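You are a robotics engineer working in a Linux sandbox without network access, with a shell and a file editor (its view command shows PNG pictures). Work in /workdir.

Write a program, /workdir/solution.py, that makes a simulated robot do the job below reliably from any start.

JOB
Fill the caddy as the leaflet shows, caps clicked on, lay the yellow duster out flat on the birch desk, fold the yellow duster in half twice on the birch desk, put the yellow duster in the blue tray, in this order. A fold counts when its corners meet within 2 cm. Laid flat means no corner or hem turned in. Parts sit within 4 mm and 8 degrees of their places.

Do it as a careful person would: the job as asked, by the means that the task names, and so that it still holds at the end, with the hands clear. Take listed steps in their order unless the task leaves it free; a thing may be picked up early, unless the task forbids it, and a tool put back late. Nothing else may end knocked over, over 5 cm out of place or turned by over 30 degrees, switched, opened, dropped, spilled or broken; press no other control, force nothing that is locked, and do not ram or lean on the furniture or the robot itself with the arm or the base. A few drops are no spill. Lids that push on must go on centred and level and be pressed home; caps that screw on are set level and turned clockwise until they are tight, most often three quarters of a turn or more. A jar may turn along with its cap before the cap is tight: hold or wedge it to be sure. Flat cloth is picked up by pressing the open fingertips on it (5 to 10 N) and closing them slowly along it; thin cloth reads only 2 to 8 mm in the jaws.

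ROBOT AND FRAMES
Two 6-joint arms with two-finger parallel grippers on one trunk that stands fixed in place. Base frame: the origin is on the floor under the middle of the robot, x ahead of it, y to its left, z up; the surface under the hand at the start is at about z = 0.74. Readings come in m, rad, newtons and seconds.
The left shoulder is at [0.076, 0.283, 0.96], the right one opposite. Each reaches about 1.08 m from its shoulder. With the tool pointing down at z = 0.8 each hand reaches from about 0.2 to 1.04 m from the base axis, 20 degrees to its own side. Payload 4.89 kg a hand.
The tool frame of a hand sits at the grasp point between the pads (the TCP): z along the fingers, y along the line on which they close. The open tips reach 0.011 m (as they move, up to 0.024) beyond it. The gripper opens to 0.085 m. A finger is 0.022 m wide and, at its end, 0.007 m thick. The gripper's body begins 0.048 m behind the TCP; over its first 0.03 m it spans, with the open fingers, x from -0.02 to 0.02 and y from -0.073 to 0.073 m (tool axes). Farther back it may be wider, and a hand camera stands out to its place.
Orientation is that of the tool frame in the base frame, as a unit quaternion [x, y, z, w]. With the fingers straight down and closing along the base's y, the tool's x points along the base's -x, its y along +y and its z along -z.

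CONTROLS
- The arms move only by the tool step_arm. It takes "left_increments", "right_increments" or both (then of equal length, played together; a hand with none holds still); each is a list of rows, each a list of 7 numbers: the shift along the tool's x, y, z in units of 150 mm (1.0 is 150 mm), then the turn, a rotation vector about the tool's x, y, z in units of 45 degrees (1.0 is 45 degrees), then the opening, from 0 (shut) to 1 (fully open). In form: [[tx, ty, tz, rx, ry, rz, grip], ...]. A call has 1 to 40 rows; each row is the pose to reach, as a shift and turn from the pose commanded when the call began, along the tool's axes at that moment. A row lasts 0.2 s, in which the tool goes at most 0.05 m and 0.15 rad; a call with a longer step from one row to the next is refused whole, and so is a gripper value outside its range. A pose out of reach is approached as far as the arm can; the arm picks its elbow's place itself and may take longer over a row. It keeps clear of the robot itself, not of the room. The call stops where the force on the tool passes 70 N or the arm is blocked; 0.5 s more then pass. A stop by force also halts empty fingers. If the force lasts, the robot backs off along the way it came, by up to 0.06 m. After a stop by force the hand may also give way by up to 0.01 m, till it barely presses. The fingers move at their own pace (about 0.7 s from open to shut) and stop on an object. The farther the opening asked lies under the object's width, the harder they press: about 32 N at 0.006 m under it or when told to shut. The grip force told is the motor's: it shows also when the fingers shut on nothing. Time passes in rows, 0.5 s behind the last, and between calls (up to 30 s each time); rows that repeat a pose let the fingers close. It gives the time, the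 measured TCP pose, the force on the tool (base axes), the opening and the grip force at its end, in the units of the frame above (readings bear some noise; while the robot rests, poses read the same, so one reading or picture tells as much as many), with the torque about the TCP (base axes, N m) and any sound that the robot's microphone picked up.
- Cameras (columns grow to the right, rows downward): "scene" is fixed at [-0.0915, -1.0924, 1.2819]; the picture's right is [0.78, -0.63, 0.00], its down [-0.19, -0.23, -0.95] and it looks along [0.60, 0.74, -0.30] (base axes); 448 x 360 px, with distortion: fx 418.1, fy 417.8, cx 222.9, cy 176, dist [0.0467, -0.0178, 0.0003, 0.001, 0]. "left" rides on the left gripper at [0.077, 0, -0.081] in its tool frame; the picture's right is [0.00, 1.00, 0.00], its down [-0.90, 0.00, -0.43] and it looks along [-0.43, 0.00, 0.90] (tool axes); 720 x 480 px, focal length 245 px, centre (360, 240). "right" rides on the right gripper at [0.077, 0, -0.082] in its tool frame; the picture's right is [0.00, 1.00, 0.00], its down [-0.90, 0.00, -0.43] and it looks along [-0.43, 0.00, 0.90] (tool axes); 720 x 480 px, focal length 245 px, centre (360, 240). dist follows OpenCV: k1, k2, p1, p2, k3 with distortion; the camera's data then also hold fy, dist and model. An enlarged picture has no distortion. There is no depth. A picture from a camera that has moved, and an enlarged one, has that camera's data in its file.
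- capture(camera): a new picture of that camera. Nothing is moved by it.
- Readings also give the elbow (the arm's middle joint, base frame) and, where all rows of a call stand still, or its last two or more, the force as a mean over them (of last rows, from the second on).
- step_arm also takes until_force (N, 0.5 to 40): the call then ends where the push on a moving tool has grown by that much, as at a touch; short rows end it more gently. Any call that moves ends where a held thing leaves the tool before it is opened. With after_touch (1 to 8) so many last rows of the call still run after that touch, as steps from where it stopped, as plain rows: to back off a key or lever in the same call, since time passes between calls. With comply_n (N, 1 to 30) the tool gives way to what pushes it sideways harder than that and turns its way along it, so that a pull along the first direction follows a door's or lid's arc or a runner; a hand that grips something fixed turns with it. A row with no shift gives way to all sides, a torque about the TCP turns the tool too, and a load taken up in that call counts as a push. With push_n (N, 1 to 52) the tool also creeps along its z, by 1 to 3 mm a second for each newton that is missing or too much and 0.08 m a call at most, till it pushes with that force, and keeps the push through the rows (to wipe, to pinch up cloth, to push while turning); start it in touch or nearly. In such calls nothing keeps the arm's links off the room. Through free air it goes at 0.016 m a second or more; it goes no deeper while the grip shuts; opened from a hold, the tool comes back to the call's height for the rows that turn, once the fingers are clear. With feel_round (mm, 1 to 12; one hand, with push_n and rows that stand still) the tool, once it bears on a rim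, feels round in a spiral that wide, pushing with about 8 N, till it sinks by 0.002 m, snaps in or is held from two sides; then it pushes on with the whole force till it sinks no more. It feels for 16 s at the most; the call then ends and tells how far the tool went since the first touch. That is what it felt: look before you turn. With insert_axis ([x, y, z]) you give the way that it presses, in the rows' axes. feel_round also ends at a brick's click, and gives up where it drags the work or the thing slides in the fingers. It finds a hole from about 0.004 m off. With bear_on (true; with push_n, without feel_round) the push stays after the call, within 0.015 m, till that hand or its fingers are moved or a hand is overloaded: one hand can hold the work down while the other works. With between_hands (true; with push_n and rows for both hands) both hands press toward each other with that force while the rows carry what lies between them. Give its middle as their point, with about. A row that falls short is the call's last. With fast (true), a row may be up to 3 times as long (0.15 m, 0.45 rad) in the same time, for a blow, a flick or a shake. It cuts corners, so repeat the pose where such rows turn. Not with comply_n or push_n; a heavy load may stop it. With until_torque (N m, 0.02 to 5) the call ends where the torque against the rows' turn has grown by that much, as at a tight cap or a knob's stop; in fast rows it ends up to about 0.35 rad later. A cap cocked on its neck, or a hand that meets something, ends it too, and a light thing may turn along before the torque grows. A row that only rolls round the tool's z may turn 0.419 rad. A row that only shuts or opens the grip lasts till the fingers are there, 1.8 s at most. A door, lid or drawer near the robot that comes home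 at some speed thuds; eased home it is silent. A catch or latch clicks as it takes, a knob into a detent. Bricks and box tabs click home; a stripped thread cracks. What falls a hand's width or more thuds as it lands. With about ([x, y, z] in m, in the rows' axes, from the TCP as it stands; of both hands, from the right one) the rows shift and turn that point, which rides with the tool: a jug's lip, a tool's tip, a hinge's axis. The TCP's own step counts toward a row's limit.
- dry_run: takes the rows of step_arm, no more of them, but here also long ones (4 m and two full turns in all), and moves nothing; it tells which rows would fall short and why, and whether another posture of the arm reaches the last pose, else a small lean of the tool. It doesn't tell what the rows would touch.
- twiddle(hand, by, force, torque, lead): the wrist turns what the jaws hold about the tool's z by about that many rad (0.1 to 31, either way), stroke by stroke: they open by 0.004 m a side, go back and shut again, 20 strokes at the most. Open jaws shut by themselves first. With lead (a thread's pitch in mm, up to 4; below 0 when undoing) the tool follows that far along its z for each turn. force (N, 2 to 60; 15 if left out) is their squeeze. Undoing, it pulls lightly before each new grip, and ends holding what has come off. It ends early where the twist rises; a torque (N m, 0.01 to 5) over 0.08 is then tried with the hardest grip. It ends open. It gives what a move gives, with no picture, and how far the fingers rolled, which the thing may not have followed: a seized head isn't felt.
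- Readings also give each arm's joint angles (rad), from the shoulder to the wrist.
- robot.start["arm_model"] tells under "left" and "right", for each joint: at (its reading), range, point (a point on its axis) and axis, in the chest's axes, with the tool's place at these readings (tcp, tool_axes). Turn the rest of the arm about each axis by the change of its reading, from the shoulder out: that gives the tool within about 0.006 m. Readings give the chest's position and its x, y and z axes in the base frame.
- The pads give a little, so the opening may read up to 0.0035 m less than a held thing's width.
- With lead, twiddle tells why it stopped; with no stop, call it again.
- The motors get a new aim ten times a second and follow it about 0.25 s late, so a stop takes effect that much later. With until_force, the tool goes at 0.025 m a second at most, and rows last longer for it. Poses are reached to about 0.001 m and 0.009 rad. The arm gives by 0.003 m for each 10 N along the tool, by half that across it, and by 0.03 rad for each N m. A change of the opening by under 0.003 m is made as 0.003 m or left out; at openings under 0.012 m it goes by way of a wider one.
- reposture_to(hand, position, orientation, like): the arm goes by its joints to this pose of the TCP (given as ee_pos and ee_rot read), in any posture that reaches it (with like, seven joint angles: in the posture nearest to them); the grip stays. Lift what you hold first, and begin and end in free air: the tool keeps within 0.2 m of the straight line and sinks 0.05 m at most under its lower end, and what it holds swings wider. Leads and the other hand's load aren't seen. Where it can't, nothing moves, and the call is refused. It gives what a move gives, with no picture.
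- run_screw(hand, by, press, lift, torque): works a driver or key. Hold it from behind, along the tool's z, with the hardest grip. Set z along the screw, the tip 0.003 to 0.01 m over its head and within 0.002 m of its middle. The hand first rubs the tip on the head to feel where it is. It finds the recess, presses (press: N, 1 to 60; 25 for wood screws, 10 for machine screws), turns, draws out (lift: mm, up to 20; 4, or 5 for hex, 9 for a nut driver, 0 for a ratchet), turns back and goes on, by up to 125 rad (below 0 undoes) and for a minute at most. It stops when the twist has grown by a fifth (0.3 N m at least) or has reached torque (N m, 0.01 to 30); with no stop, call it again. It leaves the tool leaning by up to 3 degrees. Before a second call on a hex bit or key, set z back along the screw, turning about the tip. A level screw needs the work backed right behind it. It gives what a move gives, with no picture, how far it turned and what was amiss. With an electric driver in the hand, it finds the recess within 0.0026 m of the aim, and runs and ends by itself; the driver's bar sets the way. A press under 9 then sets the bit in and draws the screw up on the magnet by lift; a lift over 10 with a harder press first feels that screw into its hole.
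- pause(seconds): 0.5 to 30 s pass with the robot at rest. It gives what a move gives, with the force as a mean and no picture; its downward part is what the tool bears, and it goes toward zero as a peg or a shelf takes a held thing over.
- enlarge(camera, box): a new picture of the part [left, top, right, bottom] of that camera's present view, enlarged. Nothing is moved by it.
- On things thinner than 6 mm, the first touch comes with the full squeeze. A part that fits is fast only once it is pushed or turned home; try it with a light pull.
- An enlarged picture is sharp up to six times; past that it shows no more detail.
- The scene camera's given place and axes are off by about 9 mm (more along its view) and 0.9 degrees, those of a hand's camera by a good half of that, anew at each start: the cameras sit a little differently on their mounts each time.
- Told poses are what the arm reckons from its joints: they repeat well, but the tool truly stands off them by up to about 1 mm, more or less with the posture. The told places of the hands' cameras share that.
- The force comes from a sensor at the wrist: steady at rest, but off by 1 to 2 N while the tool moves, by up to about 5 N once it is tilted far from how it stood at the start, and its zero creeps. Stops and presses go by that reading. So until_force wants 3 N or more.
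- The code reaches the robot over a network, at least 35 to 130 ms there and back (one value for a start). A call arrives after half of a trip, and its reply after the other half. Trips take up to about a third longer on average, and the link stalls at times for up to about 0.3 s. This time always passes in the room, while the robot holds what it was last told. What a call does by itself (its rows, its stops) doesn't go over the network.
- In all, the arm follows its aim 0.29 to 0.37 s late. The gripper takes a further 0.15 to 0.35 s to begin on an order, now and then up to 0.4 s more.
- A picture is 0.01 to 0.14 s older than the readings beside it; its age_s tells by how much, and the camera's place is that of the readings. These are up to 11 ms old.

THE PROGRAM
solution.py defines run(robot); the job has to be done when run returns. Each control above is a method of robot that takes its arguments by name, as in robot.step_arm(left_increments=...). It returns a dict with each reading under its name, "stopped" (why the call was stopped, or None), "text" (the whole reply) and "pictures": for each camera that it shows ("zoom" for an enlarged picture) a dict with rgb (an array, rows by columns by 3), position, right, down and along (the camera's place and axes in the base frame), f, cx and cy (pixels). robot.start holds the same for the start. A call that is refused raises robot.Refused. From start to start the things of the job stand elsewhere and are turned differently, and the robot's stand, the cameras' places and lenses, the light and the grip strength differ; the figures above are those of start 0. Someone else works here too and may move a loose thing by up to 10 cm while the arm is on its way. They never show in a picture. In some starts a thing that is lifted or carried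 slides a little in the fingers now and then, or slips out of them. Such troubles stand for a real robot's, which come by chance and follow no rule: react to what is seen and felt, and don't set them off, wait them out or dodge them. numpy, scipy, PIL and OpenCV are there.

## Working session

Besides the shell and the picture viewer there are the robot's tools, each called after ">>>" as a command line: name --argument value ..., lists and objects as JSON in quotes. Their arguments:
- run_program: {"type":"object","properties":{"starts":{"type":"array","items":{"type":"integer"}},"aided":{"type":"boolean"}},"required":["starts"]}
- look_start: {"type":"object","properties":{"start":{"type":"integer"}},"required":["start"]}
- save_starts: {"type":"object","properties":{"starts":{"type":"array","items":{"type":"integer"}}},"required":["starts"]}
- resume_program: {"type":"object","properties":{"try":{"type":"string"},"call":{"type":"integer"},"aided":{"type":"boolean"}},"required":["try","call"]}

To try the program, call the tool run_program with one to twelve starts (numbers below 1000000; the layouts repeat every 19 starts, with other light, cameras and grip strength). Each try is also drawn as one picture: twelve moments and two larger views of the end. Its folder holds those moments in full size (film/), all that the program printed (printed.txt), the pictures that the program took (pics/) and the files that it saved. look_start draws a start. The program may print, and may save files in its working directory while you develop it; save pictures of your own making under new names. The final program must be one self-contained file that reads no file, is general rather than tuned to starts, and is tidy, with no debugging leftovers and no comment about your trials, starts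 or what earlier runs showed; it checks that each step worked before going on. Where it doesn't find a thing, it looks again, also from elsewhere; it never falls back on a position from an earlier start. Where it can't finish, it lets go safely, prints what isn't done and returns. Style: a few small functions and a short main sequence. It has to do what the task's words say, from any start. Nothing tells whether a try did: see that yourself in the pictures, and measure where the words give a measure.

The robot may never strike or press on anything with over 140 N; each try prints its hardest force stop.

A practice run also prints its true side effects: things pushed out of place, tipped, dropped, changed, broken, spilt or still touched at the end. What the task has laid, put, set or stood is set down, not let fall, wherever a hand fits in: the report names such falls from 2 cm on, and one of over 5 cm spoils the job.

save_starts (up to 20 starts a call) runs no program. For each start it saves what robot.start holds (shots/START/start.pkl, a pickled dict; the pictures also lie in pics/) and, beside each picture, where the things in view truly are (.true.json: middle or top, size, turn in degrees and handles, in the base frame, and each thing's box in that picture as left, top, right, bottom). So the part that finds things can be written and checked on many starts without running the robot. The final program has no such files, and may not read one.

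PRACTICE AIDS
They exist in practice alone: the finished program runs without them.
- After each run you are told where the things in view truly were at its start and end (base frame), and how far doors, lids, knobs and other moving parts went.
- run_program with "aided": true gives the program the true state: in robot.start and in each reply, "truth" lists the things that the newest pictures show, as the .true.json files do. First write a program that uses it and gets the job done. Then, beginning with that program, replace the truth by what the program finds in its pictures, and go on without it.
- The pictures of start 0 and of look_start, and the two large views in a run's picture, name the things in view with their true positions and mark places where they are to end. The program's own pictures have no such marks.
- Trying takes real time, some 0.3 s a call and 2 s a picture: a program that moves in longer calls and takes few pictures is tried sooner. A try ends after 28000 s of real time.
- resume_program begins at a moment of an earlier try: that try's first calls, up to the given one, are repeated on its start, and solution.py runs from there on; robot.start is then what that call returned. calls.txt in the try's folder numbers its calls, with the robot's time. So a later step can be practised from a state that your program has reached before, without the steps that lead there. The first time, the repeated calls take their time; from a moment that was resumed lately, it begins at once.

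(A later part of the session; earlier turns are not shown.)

>>> run_program --starts '[24,56,57,64,65,66,67,68,69,71,72,73]' --aided true

```text
start 24: the program ran to its end; ended at 1220 s after 545 calls; force stops 0; side effects: none; picture: runs/044_start24/film.png
truly, at the start (base frame, m): cleaning caddy middle [0.732, 0.457, 0.757], turned -76.0 degrees; mister bottle middle [0.69, 0.358, 0.773], turned 84.0 degrees; swab tube middle [0.544, 0.493, 0.786], turned 141.0 degrees; dusting brush middle [0.591, 0.414, 0.802], turned -90.0 degrees; air blower middle [0.56, 0.24, 0.763], turned -173.0 degrees; mister cap middle [0.452, 0.513, 0.757], turned -88.0 degrees; tube cap middle [0.484, 0.444, 0.757], turned 83.0 degrees; yellow duster middle [0.704, 0.097, 0.758], its own corners [[0.645, 0.079, 0.743], [0.601, 0.154, 0.75], [0.784, 0.167, 0.741], [0.769, 0.007, 0.742]], 25% lying open; birch desk top [0.799, 0.087, 0.74], turned 90.0 degrees; blue tray top [0.563, -0.268, 0.744], turned -97.0 degrees; blue tray middle [0.563, -0.268, 0.754], turned -97.0 degrees; bottle board middle [0.543, 0.414, 0.754], turned -90.0 degrees
truly, at the end (base frame, m): cleaning caddy middle [0.732, 0.457, 0.757], turned -76.0 degrees; mister bottle middle [0.716, 0.522, 0.798], turned 167.0 degrees; swab tube middle [0.727, 0.471, 0.785], turned -119.0 degrees; dusting brush middle [0.738, 0.432, 0.801], turned 29.0 degrees; air blower middle [0.748, 0.389, 0.804], turned -32.0 degrees; mister cap middle [0.716, 0.522, 0.841], turned 42.0 degrees; tube cap middle [0.727, 0.471, 0.828], turned -180.0 degrees; yellow duster middle [0.551, 0.079, 0.74], its own corners [[0.73, -0.092, 0.746], [0.721, 0.256, 0.741], [0.391, 0.253, 0.713], [0.378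, -0.097, 0.738]], 97% lying open; birch desk top [0.799, 0.087, 0.74], turned 90.0 degrees; blue tray top [0.563, -0.268, 0.744], turned -97.0 degrees; bottle board middle [0.543, 0.414, 0.754], turned -90.0 degrees; blue tray middle [0.563, -0.268, 0.754], turned -97.0 degrees
The duster doesn't lie as it should; it is laid out again.
The duster doesn't lie as it should; it is laid out again.
The duster doesn't lie as it should; it is laid out again.
The duster doesn't lie as it should; it is laid out again.
Not done: putting the duster away (the duster couldn't be laid flat and folded).

start 56: the program ran to its end; ended at 1242 s after 571 calls; force stops 3, the hardest at 87 N; side effects: none; picture: runs/044_start56/film.png
truly, at the start (base frame, m): cleaning caddy middle [0.736, 0.378, 0.757], turned -98.0 degrees; mister bottle middle [0.614, 0.319, 0.799], turned -9.0 degrees; swab tube middle [0.651, 0.471, 0.753], turned 97.0 degrees; dusting brush middle [0.581, 0.364, 0.802], turned -82.0 degrees; air blower middle [0.466, 0.255, 0.805], turned -129.0 degrees; mister cap middle [0.539, 0.434, 0.76], turned -11.0 degrees; tube cap middle [0.486, 0.351, 0.757], turned -82.0 degrees; yellow duster middle [0.714, 0.064, 0.759], its own corners [[0.673, 0.043, 0.741], [0.617, 0.11, 0.747], [0.783, 0.079, 0.75], [0.816, -0.033, 0.741]], 21% lying open; birch desk top [0.799, 0.037, 0.74], turned 90.0 degrees; blue tray top [0.646, -0.368, 0.744], turned -88.0 degrees; bottle board middle [0.534, 0.358, 0.754], turned -82.0 degrees; caddy leaflet middle [0.998, 0.298, 0.873], turned -103.0 degrees; blue tray middle [0.646, -0.368, 0.754], turned -88.0 degrees
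truly, at the end (base frame, m): cleaning caddy middle [0.736, 0.378, 0.757], turned -98.0 degrees; mister bottle middle [0.745, 0.443, 0.798], turned 80.0 degrees; swab tube middle [0.738, 0.392, 0.785], turned 116.0 degrees; dusting brush middle [0.733, 0.353, 0.801], turned -2.0 degrees; air blower middle [0.726, 0.31, 0.804], turned -49.0 degrees; mister cap middle [0.745, 0.443, 0.841], turned 70.0 degrees; tube cap middle [0.738, 0.392, 0.828], turned -2.0 degrees; yellow duster middle [0.651, -0.368, 0.748], its own corners [[0.733, -0.457, 0.746], [0.734, -0.451, 0.745], [0.735, -0.449, 0.759], [0.739, -0.447, 0.745]], 26% lying open; birch desk top [0.799, 0.037, 0.74], turned 90.0 degrees; blue tray top [0.646, -0.368, 0.744], turned -88.0 degrees
The duster doesn't lie as it should; it is laid out again.
The duster doesn't lie as it should; it is laid out again.
Done.

start 57: the program ran to its end; ended at 747 s after 347 calls; force stops 0; side effects: none; picture: runs/044_start57/film.png
truly, at the start (base frame, m): cleaning caddy middle [0.747, 0.487, 0.757], turned -83.0 degrees; mister bottle middle [0.485, 0.463, 0.799], turned -169.0 degrees; swab tube middle [0.562, 0.533, 0.786], turned -172.0 degrees; dusting brush middle [0.597, 0.462, 0.802], turned -90.0 degrees; air blower middle [0.691, 0.528, 0.784], turned 111.0 degrees; mister cap middle [0.477, 0.529, 0.76], turned -55.0 degrees; tube cap middle [0.458, 0.399, 0.755], turned -103.0 degrees; yellow duster middle [0.721, 0.159, 0.758], its own corners [[0.677, 0.141, 0.741], [0.635, 0.211, 0.764], [0.811, 0.152, 0.744], [0.834, 0.077, 0.742]], 21% lying open; birch desk top [0.799, 0.137, 0.74], turned 90.0 degrees; blue tray top [0.586, -0.22, 0.744], turned -91.0 degrees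; bottle board middle [0.549, 0.462, 0.754], turned -90.0 degrees; blue tray middle [0.586, -0.22, 0.754], turned -91.0 degrees
truly, at the end (base frame, m): cleaning caddy middle [0.747, 0.487, 0.757], turned -83.0 degrees; mister bottle middle [0.739, 0.554, 0.798], turned -69.0 degrees; swab tube middle [0.745, 0.503, 0.785], turned -72.0 degrees; dusting brush middle [0.75, 0.461, 0.801], turned 10.0 degrees; air blower middle [0.755, 0.419, 0.804], turned -133.0 degrees; mister cap middle [0.739, 0.554, 0.841], turned 45.0 degrees; tube cap middle [0.745, 0.503, 0.828], turned -5.0 degrees; yellow duster middle [0.587, -0.218, 0.748], its own corners [[0.671, -0.31, 0.749], [0.665, -0.307, 0.747], [0.67, -0.306, 0.745], [0.659, -0.306, 0.751]], 26% lying open; birch desk top [0.799, 0.137, 0.74], turned 90.0 degrees; blue tray top [0.586, -0.221, 0.744], turned -91.0 degrees
Done.

start 64: the program ran to its end; ended at 775 s after 350 calls; force stops 0; side effects: none; picture: runs/044_start64/film.png
truly, at the start (base frame, m): cleaning caddy middle [0.778, 0.483, 0.757], turned 82.0 degrees; mister bottle middle [0.633, 0.352, 0.799], turned -88.0 degrees; swab tube middle [0.588, 0.4, 0.786], turned -148.0 degrees; dusting brush middle [0.631, 0.418, 0.802], turned -88.0 degrees; air blower middle [0.508, 0.354, 0.805], turned 151.0 degrees; mister cap middle [0.603, 0.48, 0.76], turned -17.0 degrees; tube cap middle [0.528, 0.459, 0.757], turned -33.0 degrees; yellow duster middle [0.747, 0.082, 0.762], its own corners [[0.686, 0.077, 0.754], [0.657, 0.131, 0.747], [0.818, 0.032, 0.758], [0.862, -0.002, 0.742]], 20% lying open; birch desk top [0.849, 0.087, 0.74], turned 90.0 degrees; blue tray top [0.677, -0.312, 0.744], turned -98.0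 degrees; bottle board middle [0.583, 0.416, 0.754], turned -88.0 degrees; blue tray middle [0.677, -0.312, 0.754], turned -98.0 degrees; caddy leaflet middle [1.058, 0.318, 0.873], turned -106.0 degrees
truly, at the end (base frame, m): cleaning caddy middle [0.778, 0.483, 0.757], turned 82.0 degrees; mister bottle middle [0.769, 0.418, 0.798], turned -158.0 degrees; swab tube middle [0.776, 0.47, 0.785], turned 112.0 degrees; dusting brush middle [0.781, 0.509, 0.801], turned 172.0 degrees; air blower middle [0.789, 0.552, 0.804], turned 54.0 degrees; mister cap middle [0.769, 0.418, 0.841], turned -98.0 degrees; tube cap middle [0.776, 0.47, 0.828], turned 139.0 degrees; yellow duster middle [0.682, -0.314, 0.748], its own corners [[0.753, -0.413, 0.747], [0.743, -0.411, 0.75], [0.751, -0.412, 0.745], [0.746, -0.415, 0.746]], 26% lying open; birch desk top [0.849, 0.087, 0.74], turned 90.0 degrees; blue tray top [0.677, -0.312, 0.744], turned -98.0 degrees
Done.

start 65: the program ran to its end; ended at 721 s after 336 calls; force stops 0; side effects: none; picture: runs/044_start65/film.png
truly, at the start (base frame, m): cleaning caddy middle [0.741, 0.424, 0.757], turned -99.0 degrees; mister bottle middle [0.592, 0.502, 0.799], turned -19.0 degrees; swab tube middle [0.555, 0.403, 0.786], turned -135.0 degrees; dusting brush middle [0.597, 0.412, 0.802], turned -90.0 degrees; air blower middle [0.505, 0.346, 0.805], turned -90.0 degrees; mister cap middle [0.481, 0.536, 0.753], turned -14.0 degrees; tube cap middle [0.646, 0.419, 0.754], turned 15.0 degrees; yellow duster middle [0.71, 0.111, 0.757], its own corners [[0.661, 0.079, 0.741], [0.608, 0.144, 0.755], [0.796, 0.129, 0.741], [0.833, 0.045, 0.741]], 27% lying open; birch desk top [0.799, 0.087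, 0.74], turned 90.0 degrees; blue tray top [0.625, -0.309, 0.744], turned -80.0 degrees; bottle board middle [0.549, 0.412, 0.754], turned -90.0 degrees; blue tray middle [0.625, -0.309, 0.754], turned -80.0 degrees; caddy leaflet middle [0.995, 0.35, 0.873], turned -76.0 degrees
truly, at the end (base frame, m): cleaning caddy middle [0.741, 0.424, 0.757], turned -99.0 degrees; mister bottle middle [0.752, 0.489, 0.798], turned 61.0 degrees; swab tube middle [0.744, 0.436, 0.785], turned -55.0 degrees; dusting brush middle [0.737, 0.399, 0.801], turned -10.0 degrees; air blower middle [0.73, 0.356, 0.804], turned -10.0 degrees; mister cap middle [0.752, 0.489, 0.841], turned -66.0 degrees; tube cap middle [0.744, 0.436, 0.828], turned -66.0 degrees; yellow duster middle [0.625, -0.31, 0.749], its own corners [[0.725, -0.377, 0.748], [0.725, -0.374, 0.746], [0.724, -0.386, 0.748], [0.719, -0.377, 0.755]], 26% lying open; birch desk top [0.799, 0.087, 0.74], turned 90.0 degrees; blue tray top [0.625, -0.309, 0.744], turned -80.0 degrees
Done.

start 66: the program ran to its end; ended at 1173 s after 533 calls; force stops 0; side effects: none; picture: runs/044_start66/film.png
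truly, at the start (base frame, m): cleaning caddy middle [0.732, 0.553, 0.757], turned -86.0 degrees; mister bottle middle [0.551, 0.519, 0.799], turned -154.0 degrees; swab tube middle [0.494, 0.512, 0.786], turned -96.0 degrees; dusting brush middle [0.594, 0.47, 0.802], turned -87.0 degrees; air blower middle [0.498, 0.291, 0.763], turned -176.0 degrees; mister cap middle [0.457, 0.565, 0.757], turned -24.0 degrees; tube cap middle [0.542, 0.404, 0.757], turned -18.0 degrees; yellow duster middle [0.639, 0.152, 0.759], its own corners [[0.591, 0.136, 0.743], [0.539, 0.202, 0.741], [0.748, 0.132, 0.749], [0.713, 0.05, 0.741]], 21% lying open; birch desk top [0.799, 0.137, 0.74], turned 90.0 degrees; blue tray top [0.588, -0.255, 0.744], turned -68.0 degrees; bottle board middle [0.546, 0.467, 0.754], turned -87.0 degrees; blue tray middle [0.588, -0.255, 0.754], turned -68.0 degrees
truly, at the end (base frame, m): cleaning caddy middle [0.732, 0.553, 0.757], turned -86.0 degrees; mister bottle middle [0.727, 0.62, 0.798], turned -63.0 degrees; swab tube middle [0.731, 0.568, 0.785], turned -6.0 degrees; dusting brush middle [0.735, 0.528, 0.801], turned 3.0 degrees; air blower middle [0.737, 0.484, 0.804], turned -46.0 degrees; mister cap middle [0.727, 0.62, 0.841], turned 114.0 degrees; tube cap middle [0.731, 0.568, 0.828], turned 72.0 degrees; yellow duster middle [0.593, -0.261, 0.749], its own corners [[0.536, -0.367, 0.75], [0.54, -0.361, 0.752], [0.538, -0.368, 0.745], [0.543, -0.369, 0.75]], 26% lying open; birch desk top [0.799, 0.137, 0.74], turned 90.0 degrees; blue tray top [0.588, -0.255, 0.744], turned -68.0 degrees
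The duster doesn't lie as it should; it is laid out again.
Done.

start 67: the program ran to its end; ended at 1253 s after 540 calls; force stops 1, the hardest at 70 N; side effects: none; picture: runs/044_start67/film.png
truly, at the start (base frame, m): cleaning caddy middle [0.795, 0.317, 0.757], turned -61.0 degrees; mister bottle middle [0.647, 0.246, 0.799], turned -90.0 degrees; swab tube middle [0.627, 0.35, 0.786], turned -4.0 degrees; dusting brush middle [0.647, 0.312, 0.802], turned -90.0 degrees; air blower middle [0.53, 0.251, 0.805], turned 28.0 degrees; mister cap middle [0.605, 0.398, 0.76], turned 3.0 degrees; tube cap middle [0.518, 0.413, 0.755], turned -18.0 degrees; yellow duster middle [0.685, -0.008, 0.758], its own corners [[0.647, -0.037, 0.742], [0.593, 0.042, 0.766], [0.789, 0.005, 0.741], [0.77, -0.095, 0.741]], 23% lying open; birch desk top [0.849, -0.013, 0.74], turned 90.0 degrees; blue tray top [0.624, -0.38, 0.744], turned -88.0 degrees; blue tray middle [0.624, -0.38, 0.754], turned -88.0 degrees; bottle board middle [0.599, 0.312, 0.754], turned -90.0 degrees; caddy leaflet middle [1.04, 0.296, 0.873], turned -79.0 degrees
truly, at the end (base frame, m): cleaning caddy middle [0.795, 0.317, 0.757], turned -61.0 degrees; mister bottle middle [0.762, 0.375, 0.798], turned 60.0 degrees; swab tube middle [0.788, 0.33, 0.785], turned 146.0 degrees; dusting brush middle [0.808, 0.295, 0.801], turned 30.0 degrees; air blower middle [0.83, 0.256, 0.804], turned 148.0 degrees; mister cap middle [0.762, 0.375, 0.841], turned 124.0 degrees; tube cap middle [0.788, 0.33, 0.828], turned 152.0 degrees; yellow duster middle [0.627, -0.381, 0.748], its own corners [[0.712, -0.46, 0.753], [0.717, -0.464, 0.746], [0.718, -0.464, 0.748], [0.713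, -0.463, 0.752]], 26% lying open; birch desk top [0.849, -0.013, 0.74], turned 90.0 degrees; blue tray top [0.624, -0.38, 0.744], turned -88.0 degrees
The duster doesn't lie as it should; it is laid out again.
Done.

start 68: the program ran to its end; ended at 795 s after 353 calls; force stops 0; side effects: none; picture: runs/044_start68/film.png
truly, at the start (base frame, m): cleaning caddy middle [0.734, 0.475, 0.757], turned -109.0 degrees; mister bottle middle [0.577, 0.399, 0.799], turned -86.0 degrees; swab tube middle [0.598, 0.542, 0.786], turned 33.0 degrees; dusting brush middle [0.573, 0.465, 0.802], turned -86.0 degrees; air blower middle [0.474, 0.386, 0.805], turned -53.0 degrees; mister cap middle [0.473, 0.524, 0.76], turned -86.0 degrees; tube cap middle [0.477, 0.458, 0.757], turned -86.0 degrees; yellow duster middle [0.726, 0.153, 0.759], its own corners [[0.697, 0.111, 0.741], [0.615, 0.175, 0.755], [0.832, 0.152, 0.743], [0.86, 0.092, 0.741]], 21% lying open; birch desk top [0.799, 0.137, 0.74], turned 90.0 degrees; blue tray top [0.598, -0.232, 0.744], turned -95.0 degrees; blue tray middle [0.598, -0.232, 0.754], turned -95.0 degrees; bottle board middle [0.525, 0.461, 0.754], turned -86.0 degrees
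truly, at the end (base frame, m): cleaning caddy middle [0.734, 0.475, 0.757], turned -109.0 degrees; mister bottle middle [0.755, 0.539, 0.798], turned 14.0 degrees; swab tube middle [0.739, 0.488, 0.785], turned 104.0 degrees; dusting brush middle [0.725, 0.45, 0.801], turned -16.0 degrees; air blower middle [0.711, 0.409, 0.804], turned 17.0 degrees; mister cap middle [0.755, 0.539, 0.841], turned -16.0 degrees; tube cap middle [0.739, 0.488, 0.828], turned 34.0 degrees; yellow duster middle [0.602, -0.233, 0.748], its own corners [[0.677, -0.33, 0.748], [0.675, -0.328, 0.745], [0.674, -0.324, 0.76], [0.68, -0.325, 0.752]], 26% lying open; birch desk top [0.799, 0.137, 0.74], turned 90.0 degrees; blue tray top [0.598, -0.232, 0.744], turned -95.0 degrees
Done.

start 69: the program ran to its end; ended at 532 s after 236 calls; force stops 0; side effects: none; picture: runs/044_start69/film.png
truly, at the start (base frame, m): cleaning caddy middle [0.735, 0.439, 0.757], turned -67.0 degrees; mister bottle middle [0.58, 0.345, 0.799], turned -85.0 degrees; swab tube middle [0.599, 0.498, 0.786], turned 39.0 degrees; dusting brush middle [0.574, 0.411, 0.802], turned -85.0 degrees; air blower middle [0.538, 0.476, 0.805], turned 102.0 degrees; mister cap middle [0.493, 0.323, 0.76], turned -165.0 degrees; tube cap middle [0.495, 0.387, 0.757], turned 82.0 degrees; yellow duster middle [0.669, 0.114, 0.76], its own corners [[0.643, 0.067, 0.741], [0.56, 0.132, 0.748], [0.766, 0.116, 0.743], [0.782, 0.058, 0.756]], 21% lying open; birch desk top [0.799, 0.087, 0.74], turned 90.0 degrees; blue tray top [0.604, -0.276, 0.744], turned -80.0 degrees; blue tray middle [0.604, -0.276, 0.754], turned -80.0 degrees; bottle board middle [0.526, 0.406, 0.754], turned -85.0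 degrees
truly, at the end (base frame, m): cleaning caddy middle [0.735, 0.439, 0.757], turned -67.0 degrees; mister bottle middle [0.708, 0.5, 0.798], turned 55.0 degrees; swab tube middle [0.599, 0.498, 0.786], turned 39.0 degrees; dusting brush middle [0.574, 0.411, 0.802], turned -85.0 degrees; air blower middle [0.538, 0.476, 0.805], turned 102.0 degrees; mister cap middle [0.493, 0.323, 0.76], turned -165.0 degrees; tube cap middle [0.495, 0.387, 0.757], turned 82.0 degrees; yellow duster middle [0.669, 0.114, 0.76], its own corners [[0.643, 0.067, 0.741], [0.56, 0.132, 0.748], [0.766, 0.116, 0.743], [0.782, 0.058, 0.756]], 21% lying open; birch desk top [0.799, 0.087, 0.74], turned 90.0 degrees; blue tray top [0.604, -0.276, 0.744], turned -80.0 degrees; bottle board middle [0.526, 0.406, 0.754], turned -85.0 degrees; blue tray middle [0.604, -0.276, 0.754], turned -80.0 degrees
Not done: filling the caddy and putting the duster away (the caddy couldn't be filled).

start 71: the program ran to its end; ended at 706 s after 331 calls; force stops 0; side effects: none; picture: runs/044_start71/film.png
truly, at the start (base frame, m): cleaning caddy middle [0.735, 0.507, 0.757], turned -50.0 degrees; mister bottle middle [0.599, 0.501, 0.799], turned 136.0 degrees; swab tube middle [0.519, 0.506, 0.786], turned -45.0 degrees; dusting brush middle [0.591, 0.413, 0.802], turned -90.0 degrees; air blower middle [0.612, 0.363, 0.805], turned 179.0 degrees; mister cap middle [0.543, 0.415, 0.76], turned 114.0 degrees; tube cap middle [0.495, 0.413, 0.757], turned -90.0 degrees; yellow duster middle [0.688, 0.111, 0.758], its own corners [[0.646, 0.094, 0.742], [0.595, 0.15, 0.779], [0.798, 0.139, 0.741], [0.807, 0.043, 0.741]], 24% lying open; birch desk top [0.799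, 0.087, 0.74], turned 90.0 degrees; blue tray top [0.622, -0.282, 0.744], turned -78.0 degrees; bottle board middle [0.543, 0.413, 0.754], turned -90.0 degrees; blue tray middle [0.622, -0.282, 0.754], turned -78.0 degrees; caddy leaflet middle [1.002, 0.317, 0.873], turned -70.0 degrees
truly, at the end (base frame, m): cleaning caddy middle [0.735, 0.507, 0.757], turned -50.0 degrees; mister bottle middle [0.693, 0.557, 0.798], turned -94.0 degrees; swab tube middle [0.727, 0.518, 0.785], turned 85.0 degrees; dusting brush middle [0.752, 0.487, 0.801], turned 77.0 degrees; air blower middle [0.779, 0.454, 0.804], turned -57.0 degrees; mister cap middle [0.693, 0.557, 0.841], turned -119.0 degrees; tube cap middle [0.727, 0.518, 0.828], turned 41.0 degrees; yellow duster middle [0.625, -0.281, 0.748], its own corners [[0.715, -0.355, 0.761], [0.723, -0.347, 0.762], [0.724, -0.348, 0.757], [0.713, -0.346, 0.745]], 26% lying open; birch desk top [0.799, 0.087, 0.74], turned 90.0 degrees; blue tray top [0.622, -0.282, 0.744], turned -78.0 degrees
Done.

start 72: the program ran to its end; ended at 1183 s after 525 calls; force stops 0; side effects: none; picture: runs/044_start72/film.png
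truly, at the start (base frame, m): cleaning caddy middle [0.736, 0.446, 0.757], turned 54.0 degrees; mister bottle middle [0.705, 0.307, 0.758], turned -92.0 degrees; swab tube middle [0.529, 0.411, 0.786], turned 111.0 degrees; dusting brush middle [0.597, 0.362, 0.802], turned -90.0 degrees; air blower middle [0.48, 0.183, 0.763], turned 173.0 degrees; mister cap middle [0.516, 0.471, 0.757], turned 172.0 degrees; tube cap middle [0.456, 0.347, 0.755], turned 154.0 degrees; yellow duster middle [0.657, 0.053, 0.76], its own corners [[0.61, 0.038, 0.742], [0.579, 0.115, 0.757], [0.76, 0.044, 0.741], [0.72, -0.059, 0.742]], 22% lying open; birch desk top [0.799, 0.037, 0.74], turned 90.0 degrees; blue tray top [0.562, -0.341, 0.744], turned -89.0 degrees; blue tray middle [0.562, -0.341, 0.754], turned -89.0 degrees; bottle board middle [0.549, 0.362, 0.754], turned -90.0 degrees
truly, at the end (base frame, m): cleaning caddy middle [0.736, 0.446, 0.757], turned 54.0 degrees; mister bottle middle [0.697, 0.394, 0.798], turned 172.0 degrees; swab tube middle [0.728, 0.436, 0.785], turned -21.0 degrees; dusting brush middle [0.752, 0.468, 0.801], turned 140.0 degrees; air blower middle [0.778, 0.503, 0.804], turned 90.0 degrees; mister cap middle [0.697, 0.394, 0.841], turned 131.0 degrees; tube cap middle [0.728, 0.436, 0.828], turned 20.0 degrees; yellow duster middle [0.563, -0.342, 0.748], its own corners [[0.48, -0.427, 0.751], [0.48, -0.428, 0.75], [0.484, -0.431, 0.746], [0.478, -0.427, 0.745]], 26% lying open; birch desk top [0.799, 0.037, 0.74], turned 90.0 degrees; blue tray top [0.562, -0.341, 0.744], turned -89.0 degrees
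The duster doesn't lie as it should; it is laid out again.
Done.

start 73: the program ran to its end; ended at 709 s after 332 calls; force stops 0; side effects: none; picture: runs/044_start73/film.png
truly, at the start (base frame, m): cleaning caddy middle [0.799, 0.459, 0.757], turned 72.0 degrees; mister bottle middle [0.667, 0.418, 0.799], turned -95.0 degrees; swab tube middle [0.575, 0.449, 0.786], turned -28.0 degrees; dusting brush middle [0.647, 0.362, 0.802], turned -90.0 degrees; air blower middle [0.522, 0.272, 0.805], turned -118.0 degrees; mister cap middle [0.484, 0.41, 0.753], turned 91.0 degrees; tube cap middle [0.608, 0.372, 0.757], turned -70.0 degrees; yellow duster middle [0.73, 0.032, 0.758], its own corners [[0.686, 0.008, 0.744], [0.634, 0.087, 0.754], [0.852, 0.083, 0.742], [0.784, -0.061, 0.741]], 24% lying open; blue tray top [0.715, -0.394, 0.744], turned -88.0 degrees; bottle board middle [0.599, 0.362, 0.754], turned -90.0 degrees; blue tray middle [0.715, -0.394, 0.754], turned -88.0 degrees
truly, at the end (base frame, m): cleaning caddy middle [0.8, 0.459, 0.757], turned 72.0 degrees; mister bottle middle [0.779, 0.395, 0.798], turned 135.0 degrees; swab tube middle [0.795, 0.445, 0.785], turned -138.0 degrees; dusting brush middle [0.807, 0.484, 0.801], turned 160.0 degrees; air blower middle [0.821, 0.525, 0.804], turned 132.0 degrees; mister cap middle [0.779, 0.395, 0.841], turned -71.0 degrees; tube cap middle [0.795, 0.445, 0.828], turned 179.0 degrees; yellow duster middle [0.717, -0.397, 0.748], its own corners [[0.801, -0.487, 0.749], [0.801, -0.477, 0.747], [0.809, -0.475, 0.748], [0.793, -0.487, 0.75]], 26% lying open; birch desk top [0.849, 0.037, 0.74], turned 90.0 degrees; blue tray top [0.715, -0.394, 0.744], turned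 -88.0 degrees
Done.
```

```bash
cd /workdir; grep -v "^  #" runs/044_start69/log.txt | cut -c1-200 | sed -n 1,70p; echo; grep -n "STOP" runs/044_start56/log.txt runs/044_start67/log.txt | grep -v "changed by as" | cut -c1-330
```

```text
caddy [(0.63), (1.0)]
caddy [(0.47), (0.95)]
caddy [(0.51), (1.0)]
caddy [(0.53), (1.0)]
caddy [(0.45), (0.87)]
caddy [(0.43), (1.0)]
calibrate 5 [ 1.6000e+00  2.0000e+00 -1.4000e+00  2.9000e+00  3.0000e-01  1.3000e+00
  7.3500e+02  4.3890e+02 -1.1665e+03] [0.35 0.76 1.14]
MOUNT [0.0016267511895428793, 0.002025818498415722, -0.0014180322801024192, 0.0028783387804100645, 0.00034188162922363477, 0.0012763402677892024] [184.807373046875, 159.9636688232422, 121.007957458496
find air blower [((1.52), 0), ((1.51), 0), ((1.51), 0), ((1.48), 1)]
CMP survey air blower [0.539, 0.476, 0.805] [0.5, -0.3, 0.5] tilt 0 0
find mister bottle [((1.49), 0), ((1.49), 0), ((1.48), 0), ((1.48), 0)]
CMP survey mister bottle [0.581, 0.345, 0.8] [0.5, 0.1, 0.5] tilt 0 0
find swab tube [((1.41), 1), ((1.34), 1), ((1.43), 177), ((1.43), 178)]
CMP survey swab tube [0.496, 0.387, 0.793] [-102.9, -111.0, 10.6] tilt 178 0
find brush [((1.27), 0), ((-0.04), 4), ((0.53), 76), ((0.33), 69)]
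CMP survey brush [0.574, 0.411, 0.801] [0.3, -0.1, -0.5] tilt 0 0
find mister cap [((1.97), 1), ((1.98), 1), ((1.97), 2), ((1.24), 102), ((1.41), 80), ((1.36), 85), ((1.18), 90), ((1.2), 96), ((1.24), 89)]
mouth [0.65, 0.83]
CMP survey mister cap [0.494, 0.323, 0.76] [0.7, 0.3, 0.3] tilt 1 0
find tube cap [((0.96), 1), ((0.86), 11), ((0.96), 1), ((0.57), 94), ((0.55), 84), ((0.47), 84), ((0.48), 93), ((0.41), 94), ((0.67), 82)]
mouth [0.65, 0.65]
CMP survey tube cap [0.496, 0.387, 0.757] [0.6, 0.3, 0.3] tilt 1 0
find mister bottle [((1.48), 0), ((1.48), 0), ((1.48), 0), ((1.48), 0), ((1.48), 0)]
CMP close mister bottle [0.58, 0.345, 0.798] [0.5, -0.1, -0.9] tilt 0 0
CMP settled mister bottle [0.581, 0.345, 0.799] [0.6, -0.1, 0.0] tilt 0 0
grasp mister bottle [0.581, 0.345, 0.816, 0.0, -0.0, -0.524, 0.053]
still 1.68 [-0.5, 0.5, 0.6]
CMP tracked 0.97 caddy [0.735, 0.439, 0.774] [-0.4, -0.1] 0.2
CMP reckoned mister bottle [0.708, 0.5, 0.934] [0.5, -0.4, 0.1] tilt 1 0
SHORT mister bottle 0.5
CMP tracked 0.95 caddy [0.735, 0.439, 0.774] [-0.1, -0.1] 0.1
CMP placed 1.68 [-0.7, 0.5, -0.8] mister bottle [0.708, 0.5, 0.797] [0.3, 0.0, -0.8] tilt 0 0
find swab tube [((0.03), 2), ((0.04), 14), ((0.36), 147), ((-0.02), 161), ((0.19), 175)]
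find air blower [((1.5), 0), ((1.5), 0), ((1.5), 0), ((1.5), 0)]
CMP survey air blower [0.538, 0.476, 0.805] [0.3, -0.2, 0.3] tilt 0 0
find swab tube [((1.43), 1), ((1.34), 1), ((1.45), 166), ((1.4), 174)]
CMP survey swab tube [0.498, 0.392, 0.789] [-100.6, -105.4, 6.8] tilt 166 0
find brush [((1.38), 0), ((0.16), 12), ((0.59), 94), ((0.42), 91)]
CMP survey brush [0.574, 0.411, 0.802] [0.3, -0.0, -0.4] tilt 0 0
find mister cap [((1.99), 1), ((1.99), 1), ((1.99), 1), ((1.14), 99), ((1.33), 74), ((1.26), 84), ((1.26), 101), ((1.24), 100), ((1.22), 84)]
mouth [0.65, 0.83]
CMP survey mister cap [0.493, 0.323, 0.76] [0.4, 0.4, 0.4] tilt 1 0
find tube cap [((0.87), 2), ((0.76), 20), ((0.75), 102), ((0.59), 96), ((0.6), 83), ((0.62), 85), ((0.58), 95), ((0.64), 85), ((0.67), 84)]
mouth [0.65, 0.65]
CMP survey tube cap [0.496, 0.387, 0.758] [0.8, 0.4, 0.6] tilt 2 0
find swab tube [((0.32), 1), ((0.18), 10), ((0.14), 145), ((-0.33), 145), ((0.18), 170)]
find air blower [((1.55), 0), ((1.55), 0), ((1.55), 0), ((1.55), 0)]
CMP survey air blower [0.538, 0.476, 0.805] [-0.2, -0.2, 0.0] tilt 0 0
find swab tube [((1.27), 1), ((1.27), 1), ((1.3), 153), ((0.88), 165)]
CMP survey swab tube [0.499, 0.397, 0.788] [-98.7, -99.8, 5.7] tilt 153 0
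find brush [((1.43), 0), ((0.3), 23), ((0.52), 69), ((0.47), 105)]
CMP survey brush [0.574, 0.411, 0.801] [-0.0, -0.1, -0.7] tilt 0 0
find mister cap [((1.96), 1), ((1.96), 1), ((1.95), 1), ((1.56), 80), ((1.33), 77), ((1.16), 75), ((1.22), 99), ((1.07), 92), ((1.23), 95)]
mouth [0.65, 1.08]
CMP survey mister cap [0.493, 0.323, 0.759] [-0.5, 0.3, -0.7] tilt 1 0
find tube cap [((0.75), 2), ((0.78), 1), ((0.55), 85), ((0.65), 103), ((0.61), 107), ((0.41), 92), ((0.57), 84), ((0.64), 84), ((0.62), 91)]
find swab tube [((0.33), 1), ((0.24), 6), ((1.0), 179), ((1.0), 179), ((0.85), 152)]
CMP close swab tube [0.495, 0.387, 0.794] [-104.0, -111.2, 12.3] tilt 179 0
CMP settled swab tube [0.495, 0.387, 0.794] [-104.0, -111.2, 12.3] tilt 179 0
grasp swab tube [0.487, 0.381, 0.812, 0.5, -0.754, 0.578, 0.043]
still -0.34 [1.9, 1.2, 0.4]
find swab tube [((0.36), 2), ((0.36), 2), ((0.74), 111), ((0.38), 103), ((1.0), 176)]
CMP close swab tube [0.494, 0.386, 0.794] [-104.7, -112.3, 12.2] tilt 176 0
CMP settled swab tube [0.494, 0.386, 0.794] [-104.7, -112.3, 12.2] tilt 176 0
grasp swab tube [0.489, 0.377, 0.812, 0.823, -0.481, 1.041, 0.043]
still -0.24 [-2.2, -0.5, -0.2]
find swab tube [((0.3), 2), ((0.29), 3), ((0.74), 118), ((0.32), 115), ((0.98), 177)]
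CMP close swab tube [0.494, 0.386, 0.794] [-104.7, -112.3, 12.2] tilt 177 0
CMP settled swab tube [0.494, 0.386, 0.794] [-104.7, -112.3, 12.2] tilt 177 0

runs/044_start56/log.txt:480:  #302 t=643.6 re=1385 l n=22 aim=[0.714, 0.158, 0.801, -0.749, 0.045, 2.49, 0.0] d=[-326.3, 4.4, -42.0] F=[0.4, 0.4, 6.2] op=0.002 gf=6.2 ['stops so far: 1, the hardest at 70 N'] STOP stopped in row 3 (left hand): the force on the tool passed its limit a
runs/044_start56/log.txt:481:  #302 t=643.6 re=1385 r n=22 aim=[0.717, -0.174, 0.798, 0.948, 0.057, -2.49, 0.0] d=[-323.2, 0.6, -35.4] F=[-0.7, 2.7, -1.5] op=0.002 gf=21.3 ['stops so far: 1, the hardest at 70 N'] STOP stopped in row 3 (left hand): the force on the tool passed its limit a
runs/044_start56/log.txt:483:  #304 t=645.2 re=1391 l n=39 aim=[0.714, 0.189, 0.824, -0.749, 0.045, 2.49, 0.02] d=[-313.1, -31.6, -58.1] F=[-9.2, 3.4, 12.5] op=0.0199 gf=0.1 ['stops so far: 2, the hardest at 87 N'] STOP stopped in row 5 (left hand): the force on the tool passed its limit a
runs/044_start56/log.txt:484:  #304 t=645.2 re=1391 r n=39 aim=[0.717, -0.21, 0.818, 0.948, 0.057, -2.49, 0.02] d=[-291.8, 35.3, -50.8] F=[-5.9, 0.6, 6.7] op=0.0193 gf=0.1 ['stops so far: 2, the hardest at 87 N'] STOP stopped in row 5 (left hand): the force on the tool passed its limit a
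runs/044_start56/log.txt:628:  #366 t=767.1 re=1684 l n=22 aim=[0.72, 0.076, 0.796, -1.048, 0.063, 2.49, 0.0] d=[-331.3, -2.4, -34.9] F=[-1.8, 1.6, 2.8] op=0.0039 gf=0.1 ['stops so far: 3, the hardest at 87 N'] STOP stopped in row 4 (left hand): the force on the tool passed its limit a
runs/044_start56/log.txt:629:  #366 t=767.1 re=1684 r n=22 aim=[0.712, -0.088, 0.795, 1.048, 0.063, -2.49, 0.0] d=[-308.7, -0.5, -21.2] F=[-1.1, 3.0, -1.0] op=0.0028 gf=22.3 ['stops so far: 3, the hardest at 87 N'] STOP stopped in row 4 (left hand): the force on the tool passed its limit a
runs/044_start67/log.txt:526:  #306 t=694.8 re=1734 l n=22 aim=[0.762, 0.053, 0.795, -1.048, 0.063, 2.49, 0.0] d=[-321.2, -6.5, -32.0] F=[-1.4, -1.0, 2.2] op=0.0028 gf=20.7 ['stops so far: 1, the hardest at 70 N'] STOP stopped in row 4 (left hand): the force on the tool passed its limit a
runs/044_start67/log.txt:527:  #306 t=694.8 re=1734 r n=22 aim=[0.77, -0.11, 0.796, 1.048, 0.063, -2.49, 0.0] d=[-313.7, -4.2, -17.0] F=[3.9, -3.2, -2.3] op=0.0028 gf=20.9 ['stops so far: 1, the hardest at 70 N'] STOP stopped in row 4 (left hand): the force on the tool passed its limit a
```

```bash
cd /workdir; python3 tools/story.py 044 24 56 66 67 72 2>&1 | cut -c1-260; grep FILLED runs/044_start*/log.txt
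```

```text
== start 24
 /0.25 trail /0.4 side /0.47 any /0.79 hem
 19 t558 0.96 true [350 309 344 352] Fr7 Fl3 Nl1 Nr9 | [357 353 335 345] [ 7  3 10 16] 0.98 BRUSH-Fl:12
 20 t568 0.96 true [351 313 344 352] Fr7 Fl1 Nl1 Nr9 BRUSH-Nl:25
 21 t580 0.98 true [351 341 348 352] Fr7 Fl1 Nl1 Nr9 | [354 353 345 352] [5 3 5 2] 1.003
 22 t581 0.98 true [351 341 348 352] Fr7 Fl1 Nl1 Nr9 ACCEPTED | [353 353 346 352] [4 3 6 1] 1.003
 23 t594 0.98 true [349 343 345 354] Fr7 Fl1 Nl-10 Nr1 ACCEPTED | [355 351 347 352] [7 3 7 8] 1.004
 24 t606 0.96 true [348 324 345 354] Fr7 Fl1 Nl-27 Nr-3 ACCEPTED | [352 352 325 353] [8 3 7 3] 0.97
 27 t629 0.96 true [348 324 346 353] Fr7 Fl1 Nl-27 Nr0 ACCEPTED | [353 351 324 354] [7 3 6 3] 0.97
 30 t652 0.96 true [348 324 347 353] Fr7 Fl1 Nl-27 Nr0 ACCEPTED | [353 351 324 354] [7 2 6 3] 0.97
 33 t673 0.96 true [348 324 347 354] Fr7 Fl1 Nl-27 Nr0 ACCEPTED | [352 351 324 354] [6 3 7 3] 0.97
 36 t694 0.96 true [348 324 348 353] Fr7 Fl1 Nl-27 Nr-1 ACCEPTED | [352 351 324 354] [6 3 7 3] 0.969 RUMPLED
 39 t716 0.96 true [348 324 349 353] Fr7 Fl1 Nl-27 Nr0 | [352 351 324 354] [6 3 7 2] 0.969 SCRAPE-Nl:15
 40 t741 1.0 true [346 351 346 353] Fr7 Fl1 Nl1 Nr8 | [353 349 357 352] [4 4 9 4] 1.013
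 41 t742 1.0 true [346 351 346 353] Fr7 Fl1 Nl1 Nr8 ACCEPTED | [353 349 356 353] [3 3 8 4] 1.013
 42 t755 0.97 true [349 330 344 353] Fr7 Fl1 Nl-27 Nr-9 ACCEPTED | [345 351 332 352] [8 2 7 6] 0.97
 45 t777 0.97 true [349 330 346 352] Fr7 Fl1 Nl-27 Nr-6 ACCEPTED | [346 351 332 353] [7 2 7 5] 0.972
 48 t799 0.97 true [349 330 347 352] Fr7 Fl1 Nl-27 Nr-6 ACCEPTED | [347 351 331 354] [7 2 8 5] 0.973
 51 t820 0.97 true [349 330 346 352] Fr7 Fl1 Nl-27 Nr-6 ACCEPTED | [347 350 332 354] [7 2 7 5] 0.972
 54 t841 0.97 true [349 330 347 352] Fr7 Fl1 Nl-27 Nr-5 ACCEPTED | [348 351 331 354] [7 2 7 5] 0.974
 57 t863 0.97 true [349 330 347 352] Fr7 Fl1 Nl-27 Nr-5 ACCEPTED | [348 351 331 354] [7 2 8 5] 0.973 RUMPLED
 60 t884 0.97 true [349 330 347 352] Fr7 Fl1 Nl-27 Nr-5 | [348 350 331 354] [7 2 8 6] 0.974 SCRAPE-Nl:14
 61 t908 0.98 true [347 351 347 354] Fr6 Fl1 Nl1 Nr8 | [353 349 356 352] [4 3 9 4] 1.013
 62 t910 0.98 true [347 351 347 354] Fr6 Fl1 Nl1 Nr8 ACCEPTED | [353 349 356 352] [4 3 9 4] 1.013
 63 t923 0.97 true [349 334 344 354] Fr6 Fl1 Nl-26 Nr-9 ACCEPTED | [345 351 335 352] [8 2 7 7] 0.974
 66 t944 0.97 true [349 334 346 353] Fr6 Fl1 Nl-26 Nr-7 ACCEPTED | [347 351 334 353] [8 2 7 7] 0.976
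 69 t966 0.97 true [349 334 349 353] Fr6 Fl1 Nl-26 Nr-5 ACCEPTED | [348 351 334 355] [6 2 7 6] 0.979
 72 t987 0.97 true [349 334 349 353] Fr6 Fl1 Nl-26 Nr-5 ACCEPTED | [348 350 334 355] [7 1 7 6] 0.979
 75 t1010 0.96 true [349 330 350 352] Fr6 Fl1 Nl-27 Nr-3 ACCEPTED | [349 350 330 356] [6 2 7 4] 0.975
 78 t1031 0.96 true [349 330 350 352] Fr6 Fl1 Nl-27 Nr-3 ACCEPTED | [349 350 330 356] [6 2 8 3] 0.975 RUMPLED
 81 t1054 0.96 true [349 330 350 352] Fr6 Fl1 Nl-27 Nr-3 | [349 350 330 356] [6 2 7 3] 0.976 SCRAPE-Nl:13
 82 t1080 1.0 true [346 352 348 354] Fr6 Fl1 Nl1 Nr9 | [353 348 356 354] [3 3 9 4] 1.015
 83 t1081 1.0 true [346 352 348 354] Fr6 Fl1 Nl1 Nr9 ACCEPTED | [353 348 357 354] [4 3 7 4] 1.016
 84 t1095 0.98 true [348 335 346 354] Fr6 Fl1 Nl-25 Nr-6 ACCEPTED | [349 350 332 354] [8 2 8 6] 0.976
 87 t1116 0.98 true [348 335 349 353] Fr6 Fl1 Nl-25 Nr-4 ACCEPTED | [350 349 332 355] [6 1 7 6] 0.978
 90 t1138 0.98 true [348 335 349 353] Fr6 Fl1 Nl-25 Nr-4 ACCEPTED | [350 349 332 355] [6 2 7 5] 0.979
 93 t1159 0.98 true [348 335 349 353] Fr6 Fl1 Nl-25 Nr-4 ACCEPTED | [350 350 332 355] [7 2 7 6] 0.979
 96 t1180 0.97 true [348 331 351 353] Fr6 Fl1 Nl-27 Nr-1 ACCEPTED | [352 350 330 357] [6 2 7 4] 0.979
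 99 t1202 0.97 true [348 331 351 352] Fr6 Fl1 Nl-27 Nr-2 ACCEPTED | [351 350 330 357] [6 2 7 4] 0.979 RUMPLED
== start 56
 /0.21 trail /0.38 part /0.74 part /0.75 part /0.81 rot /0.81 hem
 20 t544 0.92 true [336 285 299 355] Nl3 Fl1 Fr13 Nr2 | [350 307 355 357] [ 5  5 32  1] 0.944 BRUSH-Fr:27
 21 t558 0.91 true [314 300 295 353] Nl3 Fl1 Fr6 Nr1 BRUSH-Fl:38
 22 t570 0.93 true [316 295 307 354] Nl4 Fl1 Fr14 Nr3 | [344 317 358 356] [ 4 11 42  1] 0.954 SCRAPE-Fl:44
 23 t588 0.91 true [314 292 305 349] Nr4 Nl1 Fl14 Fr1
 24 t613 0.98 true [352 337 336 352] Nr3 Nl1 Fl24 Fr2 | [356 349 349 350] [1 5 5 5] 1.004
 25 t615 0.98 true [352 337 336 352] Nr3 Nl1 Fl24 Fr2 ACCEPTED | [356 349 349 350] [1 5 5 5] 1.005
 26 t628 0.97 true [350 333 337 350] Nr-11 Nl-11 Fl25 Fr3 ACCEPTED | [348 349 346 350] [ 3  5  7 10] 0.985
 30 t654 0.98 true [349 333 338 346] Nr-15 Nl-8 Fl25 Fr3 ACCEPTED | [340 350 343 353] [5 5 7 7] 1.952 RUMPLED
 31 t655 0.98 true [349 333 338 346] Nr-15 Nl-8 Fl25 Fr3 | [340 350 343 353] [5 5 7 7] 0.977 SCRAPE-Fl:10
 32 t679 1.0 true [353 338 336 355] Nr3 Nl2 Fl25 Fr3 | [358 349 350 353] [1 4 5 4] 1.011
 33 t681 1.0 true [353 338 336 355] Nr3 Nl2 Fl25 Fr3 ACCEPTED | [357 349 349 352] [1 5 5 4] 1.009
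 34 t693 0.97 true [351 338 337 349] Nr-12 Nl-5 Fl25 Fr3 ACCEPTED | [346 348 346 354] [4 5 6 5] 0.99 /0.49 G 0.175 0.35 [346, 10, 341, 6, 340, 347] /0.51 G 0.35 0.175 [347, 8, 344, 6, 343, 348] /0.51 G 0.35 0.175 [347, 8, 344, 6, 343, 348] /0.5 G 0.35 0.175 [3
 55 t1023 0.94 true [347 348 334 337] Nl1 Fl1 Fr1 Nr1 | [349 354 351 337] [10  6  5  7] 0.979 BRUSH-Nr:21
 56 t1038 0.98 true [350 349 345 337] Nl1 Fl1 Fr1 Nr1 | [354 351 350 351] [9 3 3 3] 1.004 SCRAPE-Nr:12
 57 t1064 0.99 true [352 344 352 350] Nl1 Fl1 Fr1 Nr1 | [355 346 352 352] [7 2 5 5] 1.004
 58 t1066 0.99 true [352 344 352 350] Nl1 Fl1 Fr1 Nr1 ACCEPTED | [355 346 351 351] [7 2 5 4] 1.003
 59 t1078 0.97 true [350 346 349 343] Nl-7 Fl1 Fr1 Nr-10 ACCEPTED | [356 346 341 350] [19  1  3  3] 0.988 /0.5 G 0.175 0.35 [10, 347, 25, 342, 347, 341] /0.49 G 0.35 0.175 [9, 349, 22, 343, 349, 343] /0.49 G 0.35 0.175 [9, 349, 22, 343, 349, 343] /0.49 G 0.35 
== start 66
 /0.21 trail /0.36 side /0.47 any /0.51 part /0.86 part
 18 t538 0.92 true [350 334 276 330] Nr1 Fr7 Fl1 Nl1 | [357 343 345 322] [10  2 22 21] 0.945 BRUSH-Nr:12
 19 t552 0.92 true [350 334 276 332] Nr1 Fr7 Fl1 Nl1 BRUSH-Fl:25
 20 t564 0.93 true [351 341 285 329] Nr1 Fr6 Fl1 Nl1 BRUSH-Nl:35
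 21 t576 0.94 true [349 340 284 341] Nr1 Fr7 Fl1 Nl1 | [355 344 342 338] [ 8  2 12 21] 0.966 SCRAPE-Nl:28
 22 t603 0.96 true [353 348 333 345] Nr1 Fr7 Fl2 Nl1 | [356 343 350 351] [7 2 9 8] 0.997
 23 t604 0.96 true [353 348 333 345] Nr1 Fr7 Fl2 Nl1 ACCEPTED | [356 343 350 351] [7 1 9 8] 0.998
 24 t619 0.96 true [348 348 336 342] Nr-11 Fr6 Fl1 Nl-12 ACCEPTED | [350 345 348 349] [12  1  4 16] 0.985 /0.5 G 0.175 0.35 [3, 350, 23, 351, 347, 354] /0.51 G 0.35 0.175 [3, 351, 22, 351, 348, 354] /0.51 G 0.35 0.175 [3, 351, 22, 351, 348, 354] /0.5 G 0.35 0.
 46 t890 0.91 true [308 338 313 284] Nl1 Nr10 Fr1 Fl1 | [349 342 346 329] [ 6 10 13 30] 0.941 BRUSH-Nr:13
 47 t904 0.94 true [321 352 319 292] Nl1 Nr11 Fr1 Fl1 BRUSH-Fl:20
 48 t914 0.95 true [316 351 334 302] Nl1 Nr11 Fr1 Fl1 BRUSH-Nl:36
 49 t925 0.97 true [349 349 327 343] Nl1 Nr11 Fr1 Fl1 | [350 347 353 351] [ 3  6 15  8] 0.997 SCRAPE-Fl:21
 50 t944 0.95 true [348 336 329 340] Nr1 Fr11 Fl1 Nl1
 51 t970 0.97 true [349 344 338 346] Nr1 Fr11 Fl1 Nl1 | [353 341 355 350] [ 5  2 11 10] 0.997 BRUSH-Fl:14
 52 t981 0.98 true [349 345 343 346] Nr1 Fr11 Fl1 Nl1 BRUSH-Nl:11
 53 t991 0.98 true [349 345 345 346] Nr1 Fr11 Fl1 Nl1 | [353 342 355 350] [5 2 5 8] 0.998
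 54 t992 0.98 true [349 345 345 346] Nr1 Fr11 Fl1 Nl1 ACCEPTED | [353 342 355 350] [5 2 4 8] 0.997
 55 t1005 0.96 true [342 348 337 340] Nr-16 Fr11 Fl1 Nl-13 ACCEPTED | [347 346 344 349] [11  2  4  8] 0.978 /0.5 G 0.175 0.35 [10, 347, 17, 344, 343, 348] /0.5 G 0.35 0.175 [8, 350, 16, 345, 346, 349] /0.5 G 0.35 0.175 [8, 350, 16, 345, 346, 349] /0.5 G 0.35 0
== start 67
 /0.23 trail /0.3 side /0.49 part /0.56 part /0.76 part /0.73 part /0.64 hem /0.83 hem
 20 t599 0.98 true [354 348 354 346] Fr2 Fl3 Nl1 Nr5 | [349 350 353 352] [3 1 2 7] 1.004
 21 t600 0.98 true [354 348 354 346] Fr2 Fl3 Nl1 Nr5 ACCEPTED | [349 350 354 353] [3 1 1 8] 1.006
 22 t615 0.97 true [352 342 351 351] Fr2 Fl4 Nl-12 Nr-3 ACCEPTED | [347 348 350 352] [ 0  1  1 14] 0.994 /0.5 G 0.175 0.35 [353, 7, 352, 7, 359, 346] /0.51 G 0.35 0.175 [354, 8, 353, 8, 361, 346] /0.51 G 0.35 0.175 [354, 8, 353, 8, 361, 346] /0.5 G 0.35 0.175 
 46 t1012 0.94 true [352 352 349 323] Fr3 Fl5 Nl1 Nr5 | [351 350 353 317] [10  5  2  3] 0.96 BRUSH-Nr:28
 47 t1029 0.93 true [351 351 347 320] Fr3 Fl7 Nl1 Nr5 | [349 348 352 319] [9 6 1 2] 0.956 SCRAPE-Nr:27
 48 t1055 0.96 true [351 354 350 330] Fr4 Fl7 Nl1 Nr5 | [353 349 354 332] [10  8  1  4] 0.983 BRUSH-Nr:19
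 49 t1070 0.97 true [351 352 353 339] Fr4 Fl7 Nl1 Nr5 | [354 348 352 348] [8 5 1 3] 1.002
 50 t1071 0.97 true [351 352 353 339] Fr4 Fl7 Nl1 Nr5 ACCEPTED | [353 347 351 347] [7 5 0 3] 0.997
 51 t1084 0.97 true [350 351 350 339] Fr4 Fl7 Nl-11 Nr-4 ACCEPTED | [344 349 348 349] [1 6 1 7] 0.984 /0.5 G 0.175 0.35 [351, 3, 351, 5, 354, 348] /0.5 G 0.35 0.175 [351, 3, 351, 5, 354, 348] /0.5 G 0.35 0.175 [351, 3, 351, 5, 354, 348] /0.5 G 0.35 0.175 [356,
== start 72
 /0.22 trail /0.39 side /0.82 hem
 17 t510 0.96 true [351 346 327 345] Fr7 Nr4 Nl6 Fl1 | [356 352 339 350] [ 5  5  8 10] 0.99 BRUSH-Fl:11
 18 t521 0.96 true [351 346 328 346] Fr7 Nr4 Nl6 Fl1 BRUSH-Nl:16
 19 t531 0.98 true [351 351 345 345] Fr7 Nr4 Nl6 Fl1 | [353 349 346 355] [3 5 5 2] 1.003
 20 t532 0.98 true [351 351 345 345] Fr7 Nr4 Nl6 Fl1 ACCEPTED | [353 349 346 355] [3 5 5 2] 1.003
 21 t545 0.99 true [351 350 350 342] Fr7 Nr-6 Nl2 Fl1 ACCEPTED | [348 347 346 355] [3 5 5 5] 0.992 /0.51 G 0.175 0.35 [2, 352, 6, 345, 351, 346] /0.51 G 0.35 0.175 [3, 351, 5, 346, 350, 347] /0.51 G 0.35 0.175 [3, 351, 5, 346, 350, 347] /0.5 G 0.35 0.175 [13, 
 44 t889 0.89 true [296 289 293 342] Fr1 Nr1 Nl1 Fl1 hem /0.88 hem
 46 t947 0.98 true [305 297 342 354] Fr4 Nr1 Nl13 Fl1 | [347 352 353 348] [43  1  6  8] 0.989 BRUSH-Nr:48
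 47 t964 0.96 true [303 296 341 353] Fr4 Nr1 Nl13 Fl1 | [349 350 351 353] [45  1  5  6] 0.99 SCRAPE-Nr:48
 48 t990 0.99 true [356 346 345 352] Fr4 Nr1 Nl11 Fl1 | [353 350 356 351] [3 1 6 6] 1.012
 49 t991 0.99 true [356 346 345 352] Fr4 Nr1 Nl11 Fl1 ACCEPTED | [353 350 356 351] [4 1 6 6] 1.012
 50 t1004 0.97 true [353 344 348 352] Fr4 Nr-11 Nl6 Fl1 ACCEPTED | [350 349 350 351] [9 1 6 4] 0.998 /0.5 G 0.175 0.35 [5, 352, 6, 351, 356, 347] /0.51 G 0.35 0.175 [4, 352, 7, 350, 355, 347] /0.51 G 0.35 0.175 [4, 352, 7, 350, 355, 347] /0.5 G 0.35 0.175 [7, 
runs/044_start24/log.txt:FILLED 197 427.8 [0.731, 0.456, 0.774] -1.337
runs/044_start56/log.txt:FILLED 191 385.5 [0.736, 0.378, 0.774] -1.711
runs/044_start57/log.txt:FILLED 181 374.4 [0.747, 0.488, 0.774] -1.456
runs/044_start64/log.txt:FILLED 207 435.9 [0.778, 0.483, 0.774] 1.425
runs/044_start65/log.txt:FILLED 183 372.6 [0.741, 0.424, 0.774] -1.734
runs/044_start66/log.txt:FILLED 177 367.8 [0.732, 0.554, 0.774] -1.497
runs/044_start67/log.txt:FILLED 161 338.3 [0.795, 0.317, 0.774] -1.053
runs/044_start68/log.txt:FILLED 160 335.1 [0.733, 0.475, 0.774] -1.897
runs/044_start71/log.txt:FILLED 161 326.1 [0.735, 0.507, 0.774] -0.869
runs/044_start72/log.txt:FILLED 189 408.1 [0.736, 0.446, 0.774] 0.936
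runs/044_start73/log.txt:FILLED 191 394.2 [0.799, 0.459, 0.774] 1.254
```

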